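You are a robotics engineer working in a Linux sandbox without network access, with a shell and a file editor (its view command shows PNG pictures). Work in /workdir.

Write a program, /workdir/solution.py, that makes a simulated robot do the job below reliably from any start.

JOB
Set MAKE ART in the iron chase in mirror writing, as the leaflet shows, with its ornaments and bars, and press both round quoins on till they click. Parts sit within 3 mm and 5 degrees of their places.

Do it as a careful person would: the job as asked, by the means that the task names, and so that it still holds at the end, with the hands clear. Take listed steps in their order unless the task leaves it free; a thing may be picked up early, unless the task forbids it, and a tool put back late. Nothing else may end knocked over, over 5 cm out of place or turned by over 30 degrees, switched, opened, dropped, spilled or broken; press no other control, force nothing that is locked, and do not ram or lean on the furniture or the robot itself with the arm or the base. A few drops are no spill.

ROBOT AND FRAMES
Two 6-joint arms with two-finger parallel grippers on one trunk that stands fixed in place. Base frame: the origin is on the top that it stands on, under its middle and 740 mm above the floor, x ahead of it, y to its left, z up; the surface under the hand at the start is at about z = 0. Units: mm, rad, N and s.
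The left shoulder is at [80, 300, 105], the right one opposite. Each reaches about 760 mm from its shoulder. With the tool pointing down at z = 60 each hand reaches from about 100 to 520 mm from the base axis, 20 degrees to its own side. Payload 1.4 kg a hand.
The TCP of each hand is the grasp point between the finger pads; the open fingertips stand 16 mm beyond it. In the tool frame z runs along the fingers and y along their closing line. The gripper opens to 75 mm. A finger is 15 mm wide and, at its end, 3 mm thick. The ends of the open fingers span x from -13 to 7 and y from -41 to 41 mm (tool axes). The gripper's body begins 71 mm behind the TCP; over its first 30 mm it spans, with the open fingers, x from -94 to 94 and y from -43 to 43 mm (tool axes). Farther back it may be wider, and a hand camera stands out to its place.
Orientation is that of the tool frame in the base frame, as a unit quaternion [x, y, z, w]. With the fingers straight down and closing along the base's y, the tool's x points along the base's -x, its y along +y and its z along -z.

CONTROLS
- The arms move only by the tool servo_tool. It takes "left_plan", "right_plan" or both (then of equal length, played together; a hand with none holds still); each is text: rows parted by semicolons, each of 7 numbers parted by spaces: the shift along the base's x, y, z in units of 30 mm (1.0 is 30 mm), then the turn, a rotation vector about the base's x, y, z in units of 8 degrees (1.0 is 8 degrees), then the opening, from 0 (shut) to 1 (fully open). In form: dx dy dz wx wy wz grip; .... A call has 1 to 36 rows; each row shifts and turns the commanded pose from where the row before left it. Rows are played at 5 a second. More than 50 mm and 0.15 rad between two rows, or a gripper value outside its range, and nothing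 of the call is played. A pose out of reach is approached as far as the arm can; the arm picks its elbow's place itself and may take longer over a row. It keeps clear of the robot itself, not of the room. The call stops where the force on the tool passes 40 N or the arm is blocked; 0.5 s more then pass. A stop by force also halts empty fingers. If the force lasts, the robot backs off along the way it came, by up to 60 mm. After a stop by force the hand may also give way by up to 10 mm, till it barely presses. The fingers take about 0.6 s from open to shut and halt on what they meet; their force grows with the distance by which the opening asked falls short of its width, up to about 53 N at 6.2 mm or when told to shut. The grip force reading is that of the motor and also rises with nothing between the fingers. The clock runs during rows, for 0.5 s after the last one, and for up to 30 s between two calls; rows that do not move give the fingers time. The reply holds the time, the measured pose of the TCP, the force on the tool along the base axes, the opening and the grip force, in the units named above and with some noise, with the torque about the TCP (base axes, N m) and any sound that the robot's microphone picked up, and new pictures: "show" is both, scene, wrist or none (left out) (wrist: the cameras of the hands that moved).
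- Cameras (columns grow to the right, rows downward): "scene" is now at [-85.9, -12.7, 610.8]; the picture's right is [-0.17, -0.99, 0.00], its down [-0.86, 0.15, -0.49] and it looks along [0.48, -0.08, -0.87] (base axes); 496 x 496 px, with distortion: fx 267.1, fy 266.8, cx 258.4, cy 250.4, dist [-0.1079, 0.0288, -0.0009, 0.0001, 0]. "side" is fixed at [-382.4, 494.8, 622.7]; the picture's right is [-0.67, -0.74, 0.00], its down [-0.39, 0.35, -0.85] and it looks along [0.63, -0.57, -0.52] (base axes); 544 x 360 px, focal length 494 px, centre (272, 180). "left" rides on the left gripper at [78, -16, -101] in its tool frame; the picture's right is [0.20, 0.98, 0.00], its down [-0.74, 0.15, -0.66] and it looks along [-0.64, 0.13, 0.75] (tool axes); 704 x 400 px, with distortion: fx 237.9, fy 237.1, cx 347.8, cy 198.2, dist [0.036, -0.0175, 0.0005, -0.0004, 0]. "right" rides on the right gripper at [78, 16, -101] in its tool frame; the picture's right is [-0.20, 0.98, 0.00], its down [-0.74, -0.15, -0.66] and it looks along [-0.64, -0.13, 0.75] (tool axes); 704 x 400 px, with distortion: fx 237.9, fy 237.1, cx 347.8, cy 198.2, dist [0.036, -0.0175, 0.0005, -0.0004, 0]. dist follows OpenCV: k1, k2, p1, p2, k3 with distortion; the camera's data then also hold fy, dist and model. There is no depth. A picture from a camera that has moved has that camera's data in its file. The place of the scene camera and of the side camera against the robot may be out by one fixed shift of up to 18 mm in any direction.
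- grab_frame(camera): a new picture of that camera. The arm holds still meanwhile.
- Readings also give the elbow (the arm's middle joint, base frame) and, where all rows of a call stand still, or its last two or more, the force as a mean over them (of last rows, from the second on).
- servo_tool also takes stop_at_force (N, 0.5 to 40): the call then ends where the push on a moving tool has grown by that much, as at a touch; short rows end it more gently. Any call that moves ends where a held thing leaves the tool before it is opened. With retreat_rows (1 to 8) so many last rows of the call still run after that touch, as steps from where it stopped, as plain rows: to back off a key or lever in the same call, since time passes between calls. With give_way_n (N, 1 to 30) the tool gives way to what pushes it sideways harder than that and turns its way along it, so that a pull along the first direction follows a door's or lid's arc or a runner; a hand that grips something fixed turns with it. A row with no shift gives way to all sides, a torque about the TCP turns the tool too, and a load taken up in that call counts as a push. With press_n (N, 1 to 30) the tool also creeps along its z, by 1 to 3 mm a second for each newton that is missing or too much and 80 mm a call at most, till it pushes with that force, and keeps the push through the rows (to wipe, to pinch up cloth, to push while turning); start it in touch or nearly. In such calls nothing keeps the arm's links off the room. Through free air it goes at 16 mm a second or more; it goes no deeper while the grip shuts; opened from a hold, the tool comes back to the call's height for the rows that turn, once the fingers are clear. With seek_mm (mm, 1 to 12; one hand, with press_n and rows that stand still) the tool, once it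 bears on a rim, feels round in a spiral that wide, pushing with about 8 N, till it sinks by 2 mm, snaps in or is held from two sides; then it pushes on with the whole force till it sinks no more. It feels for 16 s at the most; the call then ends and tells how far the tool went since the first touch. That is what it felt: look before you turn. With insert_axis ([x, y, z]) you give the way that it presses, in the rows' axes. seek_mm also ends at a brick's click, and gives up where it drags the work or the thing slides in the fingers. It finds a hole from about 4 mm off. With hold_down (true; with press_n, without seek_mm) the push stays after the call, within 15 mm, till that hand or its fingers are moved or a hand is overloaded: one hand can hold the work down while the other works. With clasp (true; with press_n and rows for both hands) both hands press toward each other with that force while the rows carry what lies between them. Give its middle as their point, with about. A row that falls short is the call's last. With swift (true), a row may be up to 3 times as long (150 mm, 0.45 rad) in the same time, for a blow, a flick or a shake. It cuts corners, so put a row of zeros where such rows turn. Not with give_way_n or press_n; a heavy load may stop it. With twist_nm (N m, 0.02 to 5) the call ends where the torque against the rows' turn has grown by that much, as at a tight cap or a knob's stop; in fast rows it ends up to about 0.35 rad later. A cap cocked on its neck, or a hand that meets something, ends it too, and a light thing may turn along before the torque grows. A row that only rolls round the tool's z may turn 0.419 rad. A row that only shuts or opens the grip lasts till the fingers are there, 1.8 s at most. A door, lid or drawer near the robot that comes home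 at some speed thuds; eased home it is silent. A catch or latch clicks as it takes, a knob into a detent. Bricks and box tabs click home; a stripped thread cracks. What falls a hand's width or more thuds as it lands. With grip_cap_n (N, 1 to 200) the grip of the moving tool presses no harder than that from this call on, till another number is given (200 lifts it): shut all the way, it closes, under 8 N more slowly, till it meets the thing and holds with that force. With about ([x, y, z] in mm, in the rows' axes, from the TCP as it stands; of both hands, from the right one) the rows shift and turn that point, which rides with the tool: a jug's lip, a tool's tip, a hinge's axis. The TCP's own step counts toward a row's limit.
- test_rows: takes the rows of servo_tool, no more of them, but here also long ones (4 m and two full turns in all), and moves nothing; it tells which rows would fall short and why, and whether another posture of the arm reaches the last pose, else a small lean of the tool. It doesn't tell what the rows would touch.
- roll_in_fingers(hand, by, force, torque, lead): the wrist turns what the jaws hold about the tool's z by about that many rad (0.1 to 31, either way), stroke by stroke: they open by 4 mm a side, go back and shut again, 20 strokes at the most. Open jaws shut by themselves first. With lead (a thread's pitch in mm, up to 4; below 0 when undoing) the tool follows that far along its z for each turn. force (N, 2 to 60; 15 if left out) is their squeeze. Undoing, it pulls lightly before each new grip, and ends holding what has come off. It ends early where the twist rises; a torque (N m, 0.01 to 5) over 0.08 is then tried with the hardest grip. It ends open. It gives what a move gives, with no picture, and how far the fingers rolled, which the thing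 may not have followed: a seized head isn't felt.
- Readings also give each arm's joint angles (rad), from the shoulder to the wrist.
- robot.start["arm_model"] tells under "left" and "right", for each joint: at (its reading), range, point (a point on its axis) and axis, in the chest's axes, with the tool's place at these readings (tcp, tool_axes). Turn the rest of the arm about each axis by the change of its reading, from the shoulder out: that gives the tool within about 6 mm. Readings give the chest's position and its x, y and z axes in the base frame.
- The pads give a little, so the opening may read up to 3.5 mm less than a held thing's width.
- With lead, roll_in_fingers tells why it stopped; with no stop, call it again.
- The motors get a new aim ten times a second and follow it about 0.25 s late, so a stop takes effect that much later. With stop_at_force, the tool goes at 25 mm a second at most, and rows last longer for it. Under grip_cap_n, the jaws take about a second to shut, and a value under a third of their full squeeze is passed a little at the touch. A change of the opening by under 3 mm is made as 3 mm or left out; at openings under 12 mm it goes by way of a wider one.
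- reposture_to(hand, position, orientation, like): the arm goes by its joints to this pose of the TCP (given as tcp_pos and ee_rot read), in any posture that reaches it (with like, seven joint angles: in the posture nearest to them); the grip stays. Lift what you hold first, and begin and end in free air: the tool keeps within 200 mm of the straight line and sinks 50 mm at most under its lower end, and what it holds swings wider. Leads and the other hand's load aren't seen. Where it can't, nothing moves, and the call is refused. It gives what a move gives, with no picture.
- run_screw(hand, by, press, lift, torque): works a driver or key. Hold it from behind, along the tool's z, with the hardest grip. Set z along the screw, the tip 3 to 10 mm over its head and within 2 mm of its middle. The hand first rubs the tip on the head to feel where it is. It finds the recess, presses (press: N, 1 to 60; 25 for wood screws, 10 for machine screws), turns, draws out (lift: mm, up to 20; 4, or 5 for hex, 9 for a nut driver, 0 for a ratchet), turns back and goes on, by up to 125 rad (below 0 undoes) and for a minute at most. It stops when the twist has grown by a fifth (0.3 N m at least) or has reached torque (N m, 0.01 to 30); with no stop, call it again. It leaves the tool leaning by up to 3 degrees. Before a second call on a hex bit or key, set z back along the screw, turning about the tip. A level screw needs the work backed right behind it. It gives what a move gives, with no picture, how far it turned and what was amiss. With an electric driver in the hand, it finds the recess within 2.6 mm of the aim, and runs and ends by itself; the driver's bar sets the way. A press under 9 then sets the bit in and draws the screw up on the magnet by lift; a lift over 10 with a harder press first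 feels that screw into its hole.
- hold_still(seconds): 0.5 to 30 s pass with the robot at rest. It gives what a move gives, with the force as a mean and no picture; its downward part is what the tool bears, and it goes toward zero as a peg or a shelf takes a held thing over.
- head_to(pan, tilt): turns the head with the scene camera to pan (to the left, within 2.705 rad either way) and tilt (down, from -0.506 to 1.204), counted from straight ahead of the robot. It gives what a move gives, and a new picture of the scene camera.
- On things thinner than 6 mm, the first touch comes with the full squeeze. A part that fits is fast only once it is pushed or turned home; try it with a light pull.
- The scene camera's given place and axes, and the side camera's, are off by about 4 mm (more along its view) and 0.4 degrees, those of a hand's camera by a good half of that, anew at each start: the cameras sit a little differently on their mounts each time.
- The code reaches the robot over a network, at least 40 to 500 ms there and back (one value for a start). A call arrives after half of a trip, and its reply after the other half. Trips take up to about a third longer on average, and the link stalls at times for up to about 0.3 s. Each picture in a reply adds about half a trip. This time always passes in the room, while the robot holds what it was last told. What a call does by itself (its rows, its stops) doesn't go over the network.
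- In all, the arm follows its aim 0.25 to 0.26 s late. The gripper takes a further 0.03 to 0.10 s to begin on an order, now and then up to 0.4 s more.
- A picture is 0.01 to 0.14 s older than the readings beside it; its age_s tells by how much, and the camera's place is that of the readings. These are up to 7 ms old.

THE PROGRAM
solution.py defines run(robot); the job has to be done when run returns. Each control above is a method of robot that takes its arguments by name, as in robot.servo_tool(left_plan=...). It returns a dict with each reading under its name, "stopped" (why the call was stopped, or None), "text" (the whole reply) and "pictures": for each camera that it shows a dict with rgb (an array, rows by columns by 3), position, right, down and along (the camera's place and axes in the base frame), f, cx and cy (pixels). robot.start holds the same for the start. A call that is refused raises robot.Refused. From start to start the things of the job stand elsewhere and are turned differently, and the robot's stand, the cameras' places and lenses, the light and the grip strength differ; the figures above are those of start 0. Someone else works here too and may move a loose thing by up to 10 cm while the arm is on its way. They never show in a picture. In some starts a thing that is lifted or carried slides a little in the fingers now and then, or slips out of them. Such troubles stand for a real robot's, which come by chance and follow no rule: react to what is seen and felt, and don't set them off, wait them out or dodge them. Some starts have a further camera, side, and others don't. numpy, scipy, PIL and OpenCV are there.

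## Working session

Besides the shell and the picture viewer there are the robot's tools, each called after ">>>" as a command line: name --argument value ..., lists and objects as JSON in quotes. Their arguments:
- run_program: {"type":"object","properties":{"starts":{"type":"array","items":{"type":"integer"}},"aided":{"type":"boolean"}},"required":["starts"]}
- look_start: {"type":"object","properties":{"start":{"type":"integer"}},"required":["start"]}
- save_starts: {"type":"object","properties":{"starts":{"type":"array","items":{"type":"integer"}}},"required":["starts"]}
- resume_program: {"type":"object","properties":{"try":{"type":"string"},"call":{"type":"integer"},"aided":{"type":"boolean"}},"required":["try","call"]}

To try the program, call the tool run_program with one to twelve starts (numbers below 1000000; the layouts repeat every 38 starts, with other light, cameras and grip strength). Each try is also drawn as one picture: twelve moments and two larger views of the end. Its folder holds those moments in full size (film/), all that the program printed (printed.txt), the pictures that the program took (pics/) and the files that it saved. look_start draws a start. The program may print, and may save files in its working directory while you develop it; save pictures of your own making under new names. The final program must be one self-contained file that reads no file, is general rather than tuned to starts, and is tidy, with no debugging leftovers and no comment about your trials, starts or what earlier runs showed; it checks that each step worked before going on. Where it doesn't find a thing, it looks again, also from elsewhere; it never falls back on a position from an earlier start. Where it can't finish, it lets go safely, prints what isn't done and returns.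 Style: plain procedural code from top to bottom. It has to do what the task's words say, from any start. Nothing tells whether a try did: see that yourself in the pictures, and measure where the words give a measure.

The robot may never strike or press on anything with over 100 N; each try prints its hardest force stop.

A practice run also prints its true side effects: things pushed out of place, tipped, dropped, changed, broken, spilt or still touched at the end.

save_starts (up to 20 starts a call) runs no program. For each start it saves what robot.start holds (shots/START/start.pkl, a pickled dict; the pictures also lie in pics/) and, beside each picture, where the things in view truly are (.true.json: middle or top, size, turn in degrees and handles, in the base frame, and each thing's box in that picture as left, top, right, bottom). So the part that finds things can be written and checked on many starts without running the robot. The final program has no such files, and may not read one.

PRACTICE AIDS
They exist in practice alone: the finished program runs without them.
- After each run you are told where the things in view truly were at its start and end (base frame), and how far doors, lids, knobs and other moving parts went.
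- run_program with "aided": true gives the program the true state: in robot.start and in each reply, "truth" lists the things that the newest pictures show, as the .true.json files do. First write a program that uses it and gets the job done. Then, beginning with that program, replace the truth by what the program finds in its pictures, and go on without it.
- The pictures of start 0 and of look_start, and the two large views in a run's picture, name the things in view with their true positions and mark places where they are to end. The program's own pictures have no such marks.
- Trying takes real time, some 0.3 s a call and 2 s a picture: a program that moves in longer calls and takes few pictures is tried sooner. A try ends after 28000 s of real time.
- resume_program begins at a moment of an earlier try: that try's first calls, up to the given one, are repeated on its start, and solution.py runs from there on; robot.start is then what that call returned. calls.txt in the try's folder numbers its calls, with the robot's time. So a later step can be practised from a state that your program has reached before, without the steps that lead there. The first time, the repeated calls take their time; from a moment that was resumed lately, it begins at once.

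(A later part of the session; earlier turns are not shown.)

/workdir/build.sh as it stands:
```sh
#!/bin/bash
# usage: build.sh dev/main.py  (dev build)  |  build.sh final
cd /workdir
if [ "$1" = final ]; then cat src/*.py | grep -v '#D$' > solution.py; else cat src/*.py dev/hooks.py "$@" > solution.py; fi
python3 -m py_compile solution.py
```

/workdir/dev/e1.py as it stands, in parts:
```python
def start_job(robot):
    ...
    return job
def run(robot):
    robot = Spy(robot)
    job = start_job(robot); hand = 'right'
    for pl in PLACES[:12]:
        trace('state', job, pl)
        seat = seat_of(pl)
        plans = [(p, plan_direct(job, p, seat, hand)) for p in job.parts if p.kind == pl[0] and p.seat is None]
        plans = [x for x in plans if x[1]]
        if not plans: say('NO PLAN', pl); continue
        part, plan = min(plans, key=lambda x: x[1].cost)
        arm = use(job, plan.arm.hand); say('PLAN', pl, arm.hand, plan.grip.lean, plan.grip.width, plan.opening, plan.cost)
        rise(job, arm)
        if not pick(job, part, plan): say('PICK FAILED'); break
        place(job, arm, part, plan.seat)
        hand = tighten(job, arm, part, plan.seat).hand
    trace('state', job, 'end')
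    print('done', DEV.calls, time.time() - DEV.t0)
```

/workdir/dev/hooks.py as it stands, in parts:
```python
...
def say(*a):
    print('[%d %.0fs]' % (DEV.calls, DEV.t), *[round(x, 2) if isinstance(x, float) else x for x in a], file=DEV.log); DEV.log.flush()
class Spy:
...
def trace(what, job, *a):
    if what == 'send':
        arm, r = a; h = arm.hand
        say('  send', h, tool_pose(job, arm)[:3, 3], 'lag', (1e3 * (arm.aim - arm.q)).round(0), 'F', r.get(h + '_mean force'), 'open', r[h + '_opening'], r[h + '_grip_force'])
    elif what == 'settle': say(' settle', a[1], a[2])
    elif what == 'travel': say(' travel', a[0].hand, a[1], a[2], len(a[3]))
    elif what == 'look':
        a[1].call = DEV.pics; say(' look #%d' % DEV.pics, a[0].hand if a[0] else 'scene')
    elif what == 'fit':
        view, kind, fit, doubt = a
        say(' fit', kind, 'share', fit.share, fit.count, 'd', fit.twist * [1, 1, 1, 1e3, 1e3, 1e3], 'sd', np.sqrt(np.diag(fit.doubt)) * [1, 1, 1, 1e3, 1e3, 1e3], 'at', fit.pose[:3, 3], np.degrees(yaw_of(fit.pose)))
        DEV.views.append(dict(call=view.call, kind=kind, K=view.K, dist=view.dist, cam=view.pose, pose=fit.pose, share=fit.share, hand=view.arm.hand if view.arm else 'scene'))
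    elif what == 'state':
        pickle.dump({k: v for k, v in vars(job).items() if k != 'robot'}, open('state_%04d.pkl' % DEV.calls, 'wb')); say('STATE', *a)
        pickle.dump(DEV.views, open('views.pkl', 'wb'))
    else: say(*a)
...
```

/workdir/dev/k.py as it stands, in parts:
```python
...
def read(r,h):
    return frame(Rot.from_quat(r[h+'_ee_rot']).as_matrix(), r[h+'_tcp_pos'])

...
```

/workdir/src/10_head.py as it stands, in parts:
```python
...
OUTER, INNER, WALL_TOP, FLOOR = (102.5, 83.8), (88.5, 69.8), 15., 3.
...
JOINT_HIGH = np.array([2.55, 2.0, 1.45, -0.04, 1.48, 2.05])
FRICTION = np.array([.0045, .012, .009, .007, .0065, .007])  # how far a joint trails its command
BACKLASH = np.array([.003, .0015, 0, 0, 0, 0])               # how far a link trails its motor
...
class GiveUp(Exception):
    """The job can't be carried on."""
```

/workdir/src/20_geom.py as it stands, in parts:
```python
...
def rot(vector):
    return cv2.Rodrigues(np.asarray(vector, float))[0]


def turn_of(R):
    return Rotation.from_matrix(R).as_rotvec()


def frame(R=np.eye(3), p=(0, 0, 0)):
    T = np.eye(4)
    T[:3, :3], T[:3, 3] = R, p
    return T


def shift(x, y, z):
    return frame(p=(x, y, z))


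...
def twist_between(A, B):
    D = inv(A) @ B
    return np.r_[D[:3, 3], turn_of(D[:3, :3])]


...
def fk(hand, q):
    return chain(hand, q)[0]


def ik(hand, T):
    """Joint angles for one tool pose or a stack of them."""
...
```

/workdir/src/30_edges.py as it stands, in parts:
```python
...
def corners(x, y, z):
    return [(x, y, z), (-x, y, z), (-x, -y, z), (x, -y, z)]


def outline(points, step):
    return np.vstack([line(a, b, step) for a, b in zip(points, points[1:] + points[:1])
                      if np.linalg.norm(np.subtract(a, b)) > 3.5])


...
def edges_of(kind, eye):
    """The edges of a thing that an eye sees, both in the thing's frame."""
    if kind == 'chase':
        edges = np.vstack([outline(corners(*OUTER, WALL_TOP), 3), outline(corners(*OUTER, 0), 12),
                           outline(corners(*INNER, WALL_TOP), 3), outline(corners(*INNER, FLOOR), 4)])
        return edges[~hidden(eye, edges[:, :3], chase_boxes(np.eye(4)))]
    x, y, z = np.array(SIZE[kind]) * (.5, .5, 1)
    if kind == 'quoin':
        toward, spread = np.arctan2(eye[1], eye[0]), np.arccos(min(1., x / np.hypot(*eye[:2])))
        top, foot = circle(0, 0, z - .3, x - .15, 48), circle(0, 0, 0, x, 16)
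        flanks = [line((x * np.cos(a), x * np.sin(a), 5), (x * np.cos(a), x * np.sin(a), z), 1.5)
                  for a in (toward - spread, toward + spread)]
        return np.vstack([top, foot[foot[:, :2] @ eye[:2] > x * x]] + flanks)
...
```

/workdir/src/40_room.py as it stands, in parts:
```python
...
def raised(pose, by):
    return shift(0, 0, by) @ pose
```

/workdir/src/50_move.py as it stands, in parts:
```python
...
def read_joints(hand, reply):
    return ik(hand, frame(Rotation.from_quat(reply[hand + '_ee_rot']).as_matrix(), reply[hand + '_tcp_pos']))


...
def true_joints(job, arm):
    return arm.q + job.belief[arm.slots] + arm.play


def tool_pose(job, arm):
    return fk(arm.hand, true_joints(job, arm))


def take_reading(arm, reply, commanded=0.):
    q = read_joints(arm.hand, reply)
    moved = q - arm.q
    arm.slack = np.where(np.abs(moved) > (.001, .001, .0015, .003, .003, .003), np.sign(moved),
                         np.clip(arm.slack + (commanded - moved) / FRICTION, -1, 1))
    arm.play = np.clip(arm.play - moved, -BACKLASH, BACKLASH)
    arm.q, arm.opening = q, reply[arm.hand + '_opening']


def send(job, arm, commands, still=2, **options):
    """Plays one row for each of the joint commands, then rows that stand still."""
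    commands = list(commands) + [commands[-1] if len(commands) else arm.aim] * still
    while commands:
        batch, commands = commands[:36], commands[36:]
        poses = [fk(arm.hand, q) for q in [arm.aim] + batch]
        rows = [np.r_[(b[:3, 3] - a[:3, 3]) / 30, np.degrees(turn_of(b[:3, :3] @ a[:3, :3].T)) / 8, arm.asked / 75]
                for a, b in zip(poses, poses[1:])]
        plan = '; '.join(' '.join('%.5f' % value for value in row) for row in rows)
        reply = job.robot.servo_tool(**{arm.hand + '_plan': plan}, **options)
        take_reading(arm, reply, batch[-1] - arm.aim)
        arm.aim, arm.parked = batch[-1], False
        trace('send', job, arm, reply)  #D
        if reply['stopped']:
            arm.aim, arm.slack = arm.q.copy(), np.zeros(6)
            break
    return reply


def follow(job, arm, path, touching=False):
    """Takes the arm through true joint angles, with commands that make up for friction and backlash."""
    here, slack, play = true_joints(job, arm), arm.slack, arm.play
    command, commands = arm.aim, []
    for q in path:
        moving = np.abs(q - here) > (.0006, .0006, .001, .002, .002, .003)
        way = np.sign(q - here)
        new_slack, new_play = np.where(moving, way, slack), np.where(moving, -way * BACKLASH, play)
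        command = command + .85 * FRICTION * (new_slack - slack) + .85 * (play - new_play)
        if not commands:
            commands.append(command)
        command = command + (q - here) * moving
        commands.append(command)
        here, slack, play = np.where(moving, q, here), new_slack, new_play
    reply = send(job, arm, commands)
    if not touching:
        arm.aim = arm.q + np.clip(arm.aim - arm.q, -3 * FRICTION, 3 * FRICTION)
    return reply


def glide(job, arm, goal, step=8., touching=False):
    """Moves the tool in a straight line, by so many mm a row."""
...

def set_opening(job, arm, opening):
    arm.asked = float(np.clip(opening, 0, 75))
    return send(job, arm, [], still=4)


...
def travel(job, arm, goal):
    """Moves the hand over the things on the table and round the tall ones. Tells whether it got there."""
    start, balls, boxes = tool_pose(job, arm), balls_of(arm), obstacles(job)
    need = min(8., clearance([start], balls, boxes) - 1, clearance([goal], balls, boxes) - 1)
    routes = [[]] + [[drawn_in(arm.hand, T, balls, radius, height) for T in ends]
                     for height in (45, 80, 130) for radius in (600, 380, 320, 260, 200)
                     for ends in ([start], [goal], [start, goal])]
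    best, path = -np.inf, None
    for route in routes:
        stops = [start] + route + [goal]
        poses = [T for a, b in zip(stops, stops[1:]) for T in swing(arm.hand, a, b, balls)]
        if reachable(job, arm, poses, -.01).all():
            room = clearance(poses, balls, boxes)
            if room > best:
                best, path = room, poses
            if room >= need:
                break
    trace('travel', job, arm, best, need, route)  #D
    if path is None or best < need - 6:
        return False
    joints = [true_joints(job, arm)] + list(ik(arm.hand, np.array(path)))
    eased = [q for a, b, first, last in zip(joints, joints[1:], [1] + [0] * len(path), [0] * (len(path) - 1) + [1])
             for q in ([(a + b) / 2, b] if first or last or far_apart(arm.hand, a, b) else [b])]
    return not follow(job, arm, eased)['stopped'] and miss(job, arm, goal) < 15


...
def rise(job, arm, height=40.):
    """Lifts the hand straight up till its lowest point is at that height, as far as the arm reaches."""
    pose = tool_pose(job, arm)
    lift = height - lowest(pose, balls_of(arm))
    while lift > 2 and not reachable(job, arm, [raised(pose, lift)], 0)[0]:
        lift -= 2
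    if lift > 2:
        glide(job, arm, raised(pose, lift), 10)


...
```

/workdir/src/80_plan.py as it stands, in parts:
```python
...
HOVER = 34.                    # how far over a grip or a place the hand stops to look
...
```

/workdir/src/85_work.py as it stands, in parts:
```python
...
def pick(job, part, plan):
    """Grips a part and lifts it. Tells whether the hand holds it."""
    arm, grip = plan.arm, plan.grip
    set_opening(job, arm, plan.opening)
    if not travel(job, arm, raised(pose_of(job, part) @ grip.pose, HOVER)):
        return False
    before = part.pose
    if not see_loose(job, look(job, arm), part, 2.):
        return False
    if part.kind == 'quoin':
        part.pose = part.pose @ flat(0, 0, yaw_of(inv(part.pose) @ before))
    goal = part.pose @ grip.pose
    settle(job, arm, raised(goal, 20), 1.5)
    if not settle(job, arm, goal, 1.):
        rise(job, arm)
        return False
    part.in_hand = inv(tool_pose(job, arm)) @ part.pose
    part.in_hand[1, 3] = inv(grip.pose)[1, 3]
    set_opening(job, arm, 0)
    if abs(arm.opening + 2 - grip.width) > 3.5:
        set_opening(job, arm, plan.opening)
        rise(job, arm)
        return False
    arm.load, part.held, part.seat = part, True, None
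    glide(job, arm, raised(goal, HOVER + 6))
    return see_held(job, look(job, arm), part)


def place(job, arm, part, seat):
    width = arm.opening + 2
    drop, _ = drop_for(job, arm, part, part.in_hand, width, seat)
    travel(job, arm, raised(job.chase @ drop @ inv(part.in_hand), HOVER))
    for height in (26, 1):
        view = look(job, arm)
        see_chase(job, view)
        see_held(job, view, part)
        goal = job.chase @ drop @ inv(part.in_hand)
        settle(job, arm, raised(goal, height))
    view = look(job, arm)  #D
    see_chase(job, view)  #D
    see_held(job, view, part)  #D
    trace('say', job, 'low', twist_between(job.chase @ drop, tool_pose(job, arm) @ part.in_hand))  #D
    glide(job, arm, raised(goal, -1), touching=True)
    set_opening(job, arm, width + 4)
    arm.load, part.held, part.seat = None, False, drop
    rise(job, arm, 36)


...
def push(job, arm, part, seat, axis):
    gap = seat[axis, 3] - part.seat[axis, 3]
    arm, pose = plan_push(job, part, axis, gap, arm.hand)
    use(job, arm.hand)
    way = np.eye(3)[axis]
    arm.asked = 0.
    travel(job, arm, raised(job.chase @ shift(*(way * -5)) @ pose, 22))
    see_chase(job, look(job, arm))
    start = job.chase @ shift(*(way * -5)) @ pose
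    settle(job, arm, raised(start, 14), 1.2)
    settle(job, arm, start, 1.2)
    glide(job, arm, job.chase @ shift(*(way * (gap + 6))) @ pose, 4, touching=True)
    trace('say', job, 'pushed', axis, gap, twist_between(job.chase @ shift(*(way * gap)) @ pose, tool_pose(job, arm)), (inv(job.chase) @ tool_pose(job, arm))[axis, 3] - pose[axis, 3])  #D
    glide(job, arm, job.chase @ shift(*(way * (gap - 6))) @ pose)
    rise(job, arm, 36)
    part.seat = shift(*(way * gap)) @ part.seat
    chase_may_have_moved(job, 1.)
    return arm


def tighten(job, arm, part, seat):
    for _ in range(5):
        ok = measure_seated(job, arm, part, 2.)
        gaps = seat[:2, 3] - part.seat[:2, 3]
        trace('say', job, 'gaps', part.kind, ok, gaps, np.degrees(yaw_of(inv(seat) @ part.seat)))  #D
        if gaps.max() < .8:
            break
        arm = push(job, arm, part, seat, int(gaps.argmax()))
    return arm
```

```bash
cd /workdir && python3 - <<'E'
def sub(p,a,b,n=1):
    s=open(p).read();assert s.count(a)>=1,(p,a);open(p,'w').write(s.replace(a,b) if n==0 else s.replace(a,b,n))
sub('src/10_head.py',"15., 3.","15., 5.")
sub('src/10_head.py',"[.0045, .012, .009, .007, .0065, .007]","[.0045, .012, .010, .007, .0065, .007]")
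sub('src/30_edges.py',"""outline(corners(*OUTER, 0), 12),
                           outline(corners(*INNER, WALL_TOP), 3), outline(corners(*INNER, FLOOR), 4)])""","""outline(corners(*OUTER, 0), 12),
                           outline(corners(*INNER, WALL_TOP), 3)])""")
s=open('src/50_move.py').read()
a=s.index('def take_reading');b=s.index('def set_opening')
s=s[:a]+'''def send(job, arm, commands, still=2, **options):
    """Plays one row for each of the joint commands, then rows that stand still, and takes the readings."""
    commands = list(commands) + [commands[-1] if len(commands) else arm.aim] * still
    while commands:
        batch, commands = commands[:36], commands[36:]
        poses = [fk(arm.hand, q) for q in [arm.aim] + batch]
        rows = [np.r_[(b[:3, 3] - a[:3, 3]) / 30, np.degrees(turn_of(b[:3, :3] @ a[:3, :3].T)) / 8, arm.asked / 75]
                for a, b in zip(poses, poses[1:])]
        plan = '; '.join(' '.join('%.5f' % value for value in row) for row in rows)
        reply = job.robot.servo_tool(**{arm.hand + '_plan': plan}, **options)
        q = read_joints(arm.hand, reply)
        arm.slack = arm.slack + (batch[-1] - arm.aim - q + arm.q) / FRICTION
        arm.play = np.clip(arm.play - q + arm.q, -BACKLASH, BACKLASH)
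        arm.q, arm.aim, arm.opening, arm.parked = q, batch[-1], reply[arm.hand + '_opening'], False
        trace('send', job, arm, reply)  #D
        if reply['stopped']:
            arm.aim, arm.slack = q, np.zeros(6)
            break
    return reply


def follow(job, arm, path, ease_off=True):
    """Takes the arm through true joint angles, with commands that make up for friction and backlash.
    ease_off first takes back what the command lies beyond something that the hand has met."""
    here, play, slack = true_joints(job, arm), arm.play, arm.slack
    command, commands = arm.aim, []
    if ease_off:
        command, slack = command + FRICTION * (np.clip(slack, -1, 1) - slack), np.clip(slack, -1, 1)
    for q in path:
        moving, way = np.abs(q - here) > (.0006, .0006, .001, .002, .002, .003), np.sign(q - here)
        new_slack = np.where(moving & (way * slack < 1), way, slack)
        new_play = np.where(moving, -way * BACKLASH, play)
        command = command + .9 * (FRICTION * (new_slack - slack) + play - new_play)
        if not commands:
            commands.append(command)
        command = command + (q - here) * moving
        commands.append(command)
        here, slack, play = np.where(moving, q, here), new_slack, new_play
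    return send(job, arm, commands)


def runs_free(arm, before):
    """Notes that the hand touches nothing, so that each joint that moved lies at the end of its band."""
    moved = arm.q - before
    arm.slack = np.where(np.abs(moved) > (.001, .001, .0015, .003, .003, .003), np.sign(moved),
                         np.clip(arm.slack, -1, 1))
    arm.aim = arm.q + np.clip(arm.aim - arm.q, -3 * FRICTION, 3 * FRICTION)


def glide(job, arm, goal, step=8., ease_off=True):
    """Moves the tool in a straight line, by so many mm a row."""
    start = tool_pose(job, arm)
    way, turn = goal[:3, 3] - start[:3, 3], turn_of(goal[:3, :3] @ start[:3, :3].T)
    count = int(max(np.linalg.norm(way) / step, np.linalg.norm(turn) / .06)) + 1
    poses = [frame(rot(turn * k / count) @ start[:3, :3], start[:3, 3] + way * k / count) for k in range(1, count + 1)]
    return follow(job, arm, ik(arm.hand, np.array(poses)), ease_off)


def miss(job, arm, goal):
    """How far the fingertips are from a pose, in mm; a turn counts as it shows 50 mm away."""
    off = twist_between(goal @ shift(0, 0, 10), tool_pose(job, arm) @ shift(0, 0, 10))
    return max(np.linalg.norm(off[:3]), 50 * np.linalg.norm(off[3:]))


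def settle(job, arm, goal, within=.8):
    """Moves the tool to a pose and corrects it by the readings. Tells whether it got there or met something."""
    misses, before = [miss(job, arm, goal)], arm.q
    while misses[-1] > within and len(misses) < 5:
        before = arm.q
        glide(job, arm, goal, ease_off=len(misses) == 1)
        misses.append(miss(job, arm, goal))
        if len(misses) > 2 and misses[-1] > max(3, .75 * misses[-2]):
            break
    arrived = misses[-1] < within + 1.2
    if arrived:
        runs_free(arm, before)
    trace('settle', job, arm, np.array(misses), within)  #D
    return arrived


'''+s[b:]
s=s.replace("""    return not follow(job, arm, eased)['stopped'] and miss(job, arm, goal) < 15
""","""    for leg in (eased[:-2], eased[-2:]) if False else (eased,):
        before = arm.q
        if follow(job, arm, leg)['stopped']:
            return False
    arrived = miss(job, arm, goal) < 15
    if arrived:
        runs_free(arm, before)
    return arrived
""".replace("""    for leg in (eased[:-2], eased[-2:]) if False else (eased,):
        before = arm.q
        if follow(job, arm, leg)['stopped']:
            return False
    arrived = miss""","""    before = arm.q
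    arrived = not follow(job, arm, eased)['stopped'] and miss"""))
s=s.replace("""        glide(job, arm, raised(pose, lift), 10)
""","""        settle(job, arm, raised(pose, lift), 4.)
""")
open('src/50_move.py','w').write(s)
sub('src/85_work.py',", touching=True)",")",0)
sub('src/85_work.py',"glide(job, arm, raised(goal, HOVER + 6))","settle(job, arm, raised(goal, HOVER + 6), 4.)")
sub('src/85_work.py',"""        settle(job, arm, raised(goal, height))
""","""        if not settle(job, arm, raised(goal, height)):
            raise GiveUp('blocked')
""")
sub('src/85_work.py',"""    settle(job, arm, raised(start, 14), 1.2)
    settle(job, arm, start, 1.2)
""","""    if not (settle(job, arm, raised(start, 14), 1.2) and settle(job, arm, start, 1.2)):
        raise GiveUp('blocked push')
""")
sub('src/85_work.py',"rise(job, arm, 36)","rise(job, arm, 38)",0)
sub('src/85_work.py',"""        if gaps.max() < .8:""","""        if not ok:
            raise GiveUp('not seen')
        if gaps.max() < .8:""")
sub('src/85_work.py',"@ pose, 22))","@ pose, 26))")
sub('dev/e1.py',"""def run(robot):
    robot = Spy(robot)
    job = start_job(robot); hand = 'right'
""","""def run(robot):
    robot = Spy(robot)
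    job = start_job(robot)
    try: work(job)
    except GiveUp as e: print('GIVEUP', e); say('GIVEUP', e)
    trace('state', job, 'end')
def work(job):
    hand = 'right'
""")
sub('dev/hooks.py',"'lag', (1e3 * (arm.aim - arm.q)).round(0),","'lag', (1e3 * (arm.aim - arm.q)).round(0), 'sl', arm.slack.round(1),")
E
./build.sh dev/e1.py
```

```text
(no output)
```

>>> run_program --starts '[29]' --aided true

```text
start 29: the program ran to its end; ended at 203 s after 101 calls; force stops 0; side effects: sort a1 is still touched; picture: runs/010_start29/film.png
truly, at the start (base frame, mm): iron chase middle [305.0, -94.0, 8.0], turned -90.0 degrees; letter m block middle [79.0, -126.0, 12.0], turned -57.0 degrees; letter a block middle [372.0, 67.0, 12.0], turned 160.0 degrees; letter k block middle [129.0, -42.0, 12.0], turned -70.0 degrees; letter e block middle [153.0, 311.0, 12.0], turned -16.0 degrees; diamond ornament block middle [257.0, 78.0, 12.0], turned 173.0 degrees; letter a block middle [368.0, 184.0, 12.0], turned -75.0 degrees; letter r block middle [133.0, 168.0, 12.0], turned -86.0 degrees; letter t block middle [318.0, 325.0, 12.0], turned 75.0 degrees; tree ornament block middle [294.0, 221.0, 12.0], turned -31.0 degrees; long spacing bar middle [405.0, -225.0, 7.0], turned 5.0 degrees; long spacing bar middle [173.0, -339.0, 7.0], turned -76.0 degrees; side bar middle [362.0, -291.0, 7.0], turned -152.0 degrees; round quoin middle [163.0, -176.0, 10.0], turned -60.0 degrees; round quoin middle [310.0, -449.0, 10.0], turned 150.0 degrees; ink tin middle [634.0, 370.0, 28.0], turned 0.0 degrees
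truly, at the end (base frame, mm): iron chase middle [305.0, -94.0, 8.0], turned -90.0 degrees; letter m block middle [354.0, -163.0, 17.0], turned -90.0 degrees; letter a block middle [346.0, -122.0, 38.0], turned -89.0 degrees; letter k block middle [129.0, -42.0, 12.0], turned -70.0 degrees; letter e block middle [153.0, 311.0, 12.0], turned -16.0 degrees; diamond ornament block middle [257.0, 78.0, 12.0], turned 173.0 degrees; letter a block middle [368.0, 184.0, 12.0], turned -75.0 degrees; letter r block middle [133.0, 168.0, 12.0], turned -86.0 degrees; letter t block middle [318.0, 325.0, 12.0], turned 75.0 degrees; tree ornament block middle [294.0, 221.0, 12.0], turned -31.0 degrees; long spacing bar middle [405.0, -225.0, 7.0], turned 5.0 degrees; long spacing bar middle [173.0, -339.0, 7.0], turned -76.0 degrees; side bar middle [362.0, -291.0, 7.0], turned -152.0 degrees; round quoin middle [163.0, -176.0, 10.0], turned -60.0 degrees; round quoin middle [310.0, -449.0, 10.0], turned 150.0 degrees; leaflet middle [596.0, -101.0, 133.0], turned -91.0 degrees
GIVEUP blocked
```

```bash
cd /workdir && ls && ls runs && cat build.sh && wc -l src/*.py dev/*.py && cat src/10_head.py src/20_geom.py
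```

```text
__pycache__
allt.pkl
build.sh
dev
fing.pkl
parts.pkl
parts2.pkl
pics
rect.py
runs
shots
solution.py
src
start0
stats.py
v
views.pkl
views2.pkl
003_start18
004_start2
005_start18
005_start2
005_start9
006_start18
007_start2
007_start26
007_start29
008_start29
009_start29
010_start29
#!/bin/bash
# usage: build.sh dev/main.py  (dev build)  |  build.sh final
cd /workdir
if [ "$1" = final ]; then cat src/*.py | grep -v '#D$' > solution.py; else cat src/*.py dev/hooks.py "$@" > solution.py; fi
python3 -m py_compile solution.py
   67 src/10_head.py
  124 src/20_geom.py
  205 src/30_edges.py
   83 src/40_room.py
  197 src/50_move.py
  164 src/60_look.py
  137 src/80_plan.py
   94 src/85_work.py
   17 dev/a1.py
   40 dev/a10.py
   29 dev/a11.py
   63 dev/a12.py
   27 dev/a2.py
   10 dev/a3.py
   10 dev/a4.py
   19 dev/a5.py
   27 dev/a6.py
   45 dev/a7.py
   37 dev/a8.py
   23 dev/a9.py
   15 dev/b1.py
   37 dev/b2.py
   44 dev/b3.py
   22 dev/b4.py
   18 dev/b5.py
   10 dev/b6.py
   29 dev/b7.py
   42 dev/e1.py
   31 dev/ex.py
   36 dev/hooks.py
   74 dev/k.py
   32 dev/kin.py
   27 dev/lib.py
   33 dev/p1.py
   14 dev/p2.py
   28 dev/p3.py
   98 dev/vis0.py
 2008 total
"""Sets the printing form MAKE ART in the iron chase and locks it with the two quoins.

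Units are mm, rad and N. Poses are 4 x 4 matrices. The frame of the chase and of each part has its
origin in the middle of its underside, x along the lines of type and y up the letters.
"""
from types import SimpleNamespace as Record

import cv2
import numpy as np
from scipy.ndimage import gaussian_filter1d, maximum_filter1d
from scipy.spatial.transform import Rotation

# ---------------------------------------------------------------- the form, as the leaflet shows it

OUTER, INNER, WALL_TOP, FLOOR = (102.5, 83.8), (88.5, 69.8), 15., 5.
PINS, PIN_TOP = ((-75.5, 14.2), (20.5, -56.8)), 17.
BLOCK_TOP, GLYPH_TOP = 21., 23.2
SIZE = {'M': (40, 42, BLOCK_TOP), 'A': (34, 42, BLOCK_TOP), 'K': (33, 42, BLOCK_TOP), 'E': (28, 42, BLOCK_TOP),
        'R': (32, 42, BLOCK_TOP), 'T': (30, 42, BLOCK_TOP), 'diamond': (20, 42, BLOCK_TOP),
        'tree': (20, 42, BLOCK_TOP), 'long bar': (136, 14, 14), 'side bar': (110, 14, 14), 'quoin': (26, 26, 19)}
HALF_TURN_ALIKE = ('diamond', 'long bar', 'side bar')
GLYPHS = {
    'M': [[(-18, 18.6), (-18, -18.4), (-11.1, -18.4), (-10.7, 6.7), (-3.4, -12.8), (3.4, -12.8), (10.7, 6.7),
           (11.1, -18.4), (18, -18.4), (18, 18.6), (7.3, 18.6), (0, -2.5), (-7.3, 18.6)]],
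    'A': [[(-3.8, 18.5), (-14.9, -18.3), (-7.3, -18.3), (-5.1, -11), (5.1, -11), (7.3, -18.3), (14.9, -18.3),
           (3.8, 18.5)], [(0, 5.4), (3, -4.4), (-3, -4.4)]],
    'K': [[(14.3, 18.4), (7.3, 18.4), (7.2, .8), (-5.4, 18.4), (-13.6, 18.4), (-3.5, 3.7), (-14.2, -18.3),
           (-6, -18.3), (1.8, -2.9), (7.3, -4.2), (7.3, -18.3), (14.3, -18.3)]],
    'E': [[(11.9, 18.3), (-11.9, 18.3), (-11.9, 11.5), (4.9, 11.5), (4.9, 3.2), (-8.2, 3.2), (-8.2, -3.2),
           (4.9, -3.2), (4.9, -11.5), (-11.9, -11.5), (-11.9, -18.3), (11.9, -18.3)]],
    'R': [[(13.8, 18.5), (-1.7, 18.5), (-7.9, 16.9), (-12, 12.8), (-13.7, 7.6), (-12.1, 1.9), (-6.3, -3.3),
           (-14, -18.5), (-5.8, -18.5), (1.7, -3.7), (6.7, -3.8), (6.7, -18.5), (13.8, -18.5)],
          [(-6.2, 10), (-2.2, 12), (6.7, 11.9), (6.7, 2.8), (-3.3, 2.9), (-6.3, 5.8)]],
    'T': [[(-12.9, 18.4), (-12.9, 11.2), (-3.6, 11.2), (-3.6, -18.5), (3.6, -18.5), (3.6, 11.2), (12.9, 11.2),
           (12.9, 18.4)]],
    'diamond': [[(0, 15), (-8, 0), (0, -15), (8, 0)]],
    'tree': [[(0, 18.8), (-5.6, 2), (-2.6, 1.4), (-7.8, -11.4), (-2, -11.7), (-1.9, -19), (1.9, -19), (2, -11.7),
              (7.8, -11.4), (2.6, 1.4), (5.6, 2)]]}
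# Kind, x, y and turn of each place in the chase, in the leaflet's order.
PLACES = (('M', 68.5, 48.8, 0), ('A', 31.5, 48.8, 0), ('K', -2, 48.8, 0), ('E', -32.5, 48.8, 0),
          ('long bar', 20.5, 20.8, 0),
          ('diamond', 78.5, -7.2, 0), ('A', 51.5, -7.2, 0), ('R', 18.5, -7.2, 0), ('T', -12.5, -7.2, 0),
          ('tree', -37.5, -7.2, 0),
          ('long bar', 20.5, -35.2, 0), ('side bar', -54.5, 14.8, np.pi / 2),
          ('quoin', *PINS[0], 0), ('quoin', *PINS[1], 0))

# ---------------------------------------------------------------- the robot

HANDS = ('left', 'right')
BASE = {'left': np.array([60., 300., 105.]), 'right': np.array([60., -300., 105.])}
JOINT_AT = np.array([[0, 0, 0], [20, 0, 0], [20, 0, 264], [265, 0, 324], [265, 0, 250], [265, 0, 250]], float)
JOINT_AXIS = np.array([[0, 0, 1], [0, 1, 0], [0, 1, 0], [0, 1, 0], [1, 0, 0], [0, 0, 1]], float)
JOINT_LOW = np.array([-2.55, -1.50, -1.17, -3.05, -1.48, -2.05])
JOINT_HIGH = np.array([2.55, 2.0, 1.45, -0.04, 1.48, 2.05])
FRICTION = np.array([.0045, .012, .010, .007, .0065, .007])  # how far a joint trails its command
BACKLASH = np.array([.003, .0015, 0, 0, 0, 0])               # how far a link trails its motor
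DOWN = np.diag([-1., 1., -1.])
# Outline of a finger as its camera sees it: tool x, distance from its gripping face, tool z.
FINGER = np.array([[-47.2, 2.1, -33], [-10.7, -.1, 8], [-1.8, .2, 16], [5.2, 1.4, 16], [6.3, 2.5, 16],
                   [6.5, 7.5, -12.5], [6.7, 21.4, -46]])
MOUNT = {'left': ((-.599, -.4884, 1.3038), (78, -16, -101)), 'right': ((-.5152, -.6325, 1.6896), (78, 16, -101))}


class GiveUp(Exception):
    """The job can't be carried on."""


# ---------------------------------------------------------------- geometry

def rot(vector):
    return cv2.Rodrigues(np.asarray(vector, float))[0]


def turn_of(R):
    return Rotation.from_matrix(R).as_rotvec()


def frame(R=np.eye(3), p=(0, 0, 0)):
    T = np.eye(4)
    T[:3, :3], T[:3, 3] = R, p
    return T


def shift(x, y, z):
    return frame(p=(x, y, z))


def flat(x, y, yaw, z=0.):
    return frame(rot([0, 0, yaw]), (x, y, z))


def inv(T):
    return frame(T[:3, :3].T, -T[:3, :3].T @ T[:3, 3])


def apply(T, points):
    return np.asarray(points, float) @ T[:3, :3].T + T[:3, 3]


def nudged(T, twist):
    return T @ frame(rot(twist[3:]), twist[:3])


def twist_between(A, B):
    D = inv(A) @ B
    return np.r_[D[:3, 3], turn_of(D[:3, :3])]


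def yaw_of(T):
    return np.arctan2(T[1, 0] - T[0, 1], T[0, 0] + T[1, 1])


def levelled(T, z=0.):
    return flat(T[0, 3], T[1, 3], yaw_of(T), z)


def wrap(angle, period=2 * np.pi):
    return (angle + period / 2) % period - period / 2


def tool(p, yaw, lean=0., side=0.):
    """A tool pose with the fingers down; lean swings them away from the camera, side along their closing line."""
    return frame(rot([0, 0, yaw]) @ rot([0, -lean, 0]) @ rot([side, 0, 0]) @ DOWN, p)


def chain(hand, q):
    """The tool pose at joint angles q, with a point on each joint's axis and that axis."""
    G, points, axes = frame(p=BASE[hand]), [], []
    for at, axis, angle in zip(JOINT_AT, JOINT_AXIS, q):
        points.append(apply(G, at))
        axes.append(G[:3, :3] @ axis)
        R = rot(axis * angle)
        G = G @ frame(R, at - R @ at)
    return G @ frame(DOWN, (221, 0, 83.7)), np.array(points), np.array(axes)


def fk(hand, q):
    return chain(hand, q)[0]


def ik(hand, T):
    """Joint angles for one tool pose or a stack of them."""
    wrist = T[..., :3, :3] @ np.array([-44, 0, -166.3]) + T[..., :3, 3] - BASE[hand]
    yaw = np.arctan2(wrist[..., 1], wrist[..., 0])
    R, c, s = T[..., :3, :3] @ DOWN, np.cos(yaw)[..., None], np.sin(yaw)[..., None]
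    ahead, across = c * R[..., 0, :] + s * R[..., 1, :], c * R[..., 1, :] - s * R[..., 0, :]
    side = -np.arcsin(np.clip(across[..., 2], -1, 1))
    pitch = np.arctan2(ahead[..., 2], R[..., 2, 2])
    roll = np.arctan2(across[..., 0], across[..., 1])
    r = np.hypot(wrist[..., 0], wrist[..., 1]) - 20 + 74 * np.sin(pitch)
    z = wrist[..., 2] + 74 * np.cos(pitch)
    upper, fore = 264., np.hypot(245, 60)
    bend = np.arccos(np.clip((r * r + z * z - upper ** 2 - fore ** 2) / (2 * upper * fore), -1, 1))
    shoulder = np.arctan2(r, z) - np.arctan2(fore * np.sin(bend), upper + fore * np.cos(bend))
    elbow = bend - np.arctan2(245, 60)
    return np.stack([yaw, shoulder, elbow, pitch - shoulder - elbow, side, roll], -1)


def joint_room(q):
    return np.minimum(q - JOINT_LOW, JOINT_HIGH - q).min(-1)


def box(pose, low, high):
    return inv(pose), np.array(low, float), np.array(high, float)


def part_box(kind, pose):
    x, y, z = SIZE[kind]
    return box(pose, (-x / 2, -y / 2, 0), (x / 2, y / 2, z))


def chase_boxes(pose):
    (ox, oy), (ix, iy) = OUTER, INNER
    return [box(pose, (-ox, iy, 0), (ox, oy, WALL_TOP)), box(pose, (-ox, -oy, 0), (ox, -iy, WALL_TOP)),
            box(pose, (ix, -oy, 0), (ox, oy, WALL_TOP)), box(pose, (-ox, -oy, 0), (-ix, oy, WALL_TOP)),
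            box(pose, (-ox, -oy, 0), (ox, oy, FLOOR))]


def hidden(eye, points, boxes):
    """Which points have one of the boxes between them and the eye."""
    out = np.zeros(len(points), bool)
    for into, low, high in boxes:
        start = apply(into, eye)
        way = apply(into, points) - start
        way[np.abs(way) < 1e-9] = 1e-9
        a, b = (low + .15 - start) / way, (high - .15 - start) / way
        enter, leave = np.minimum(a, b).max(1), np.maximum(a, b).min(1)
        out |= (enter < leave) & (enter < .999) & (leave > 0)
    return out
```

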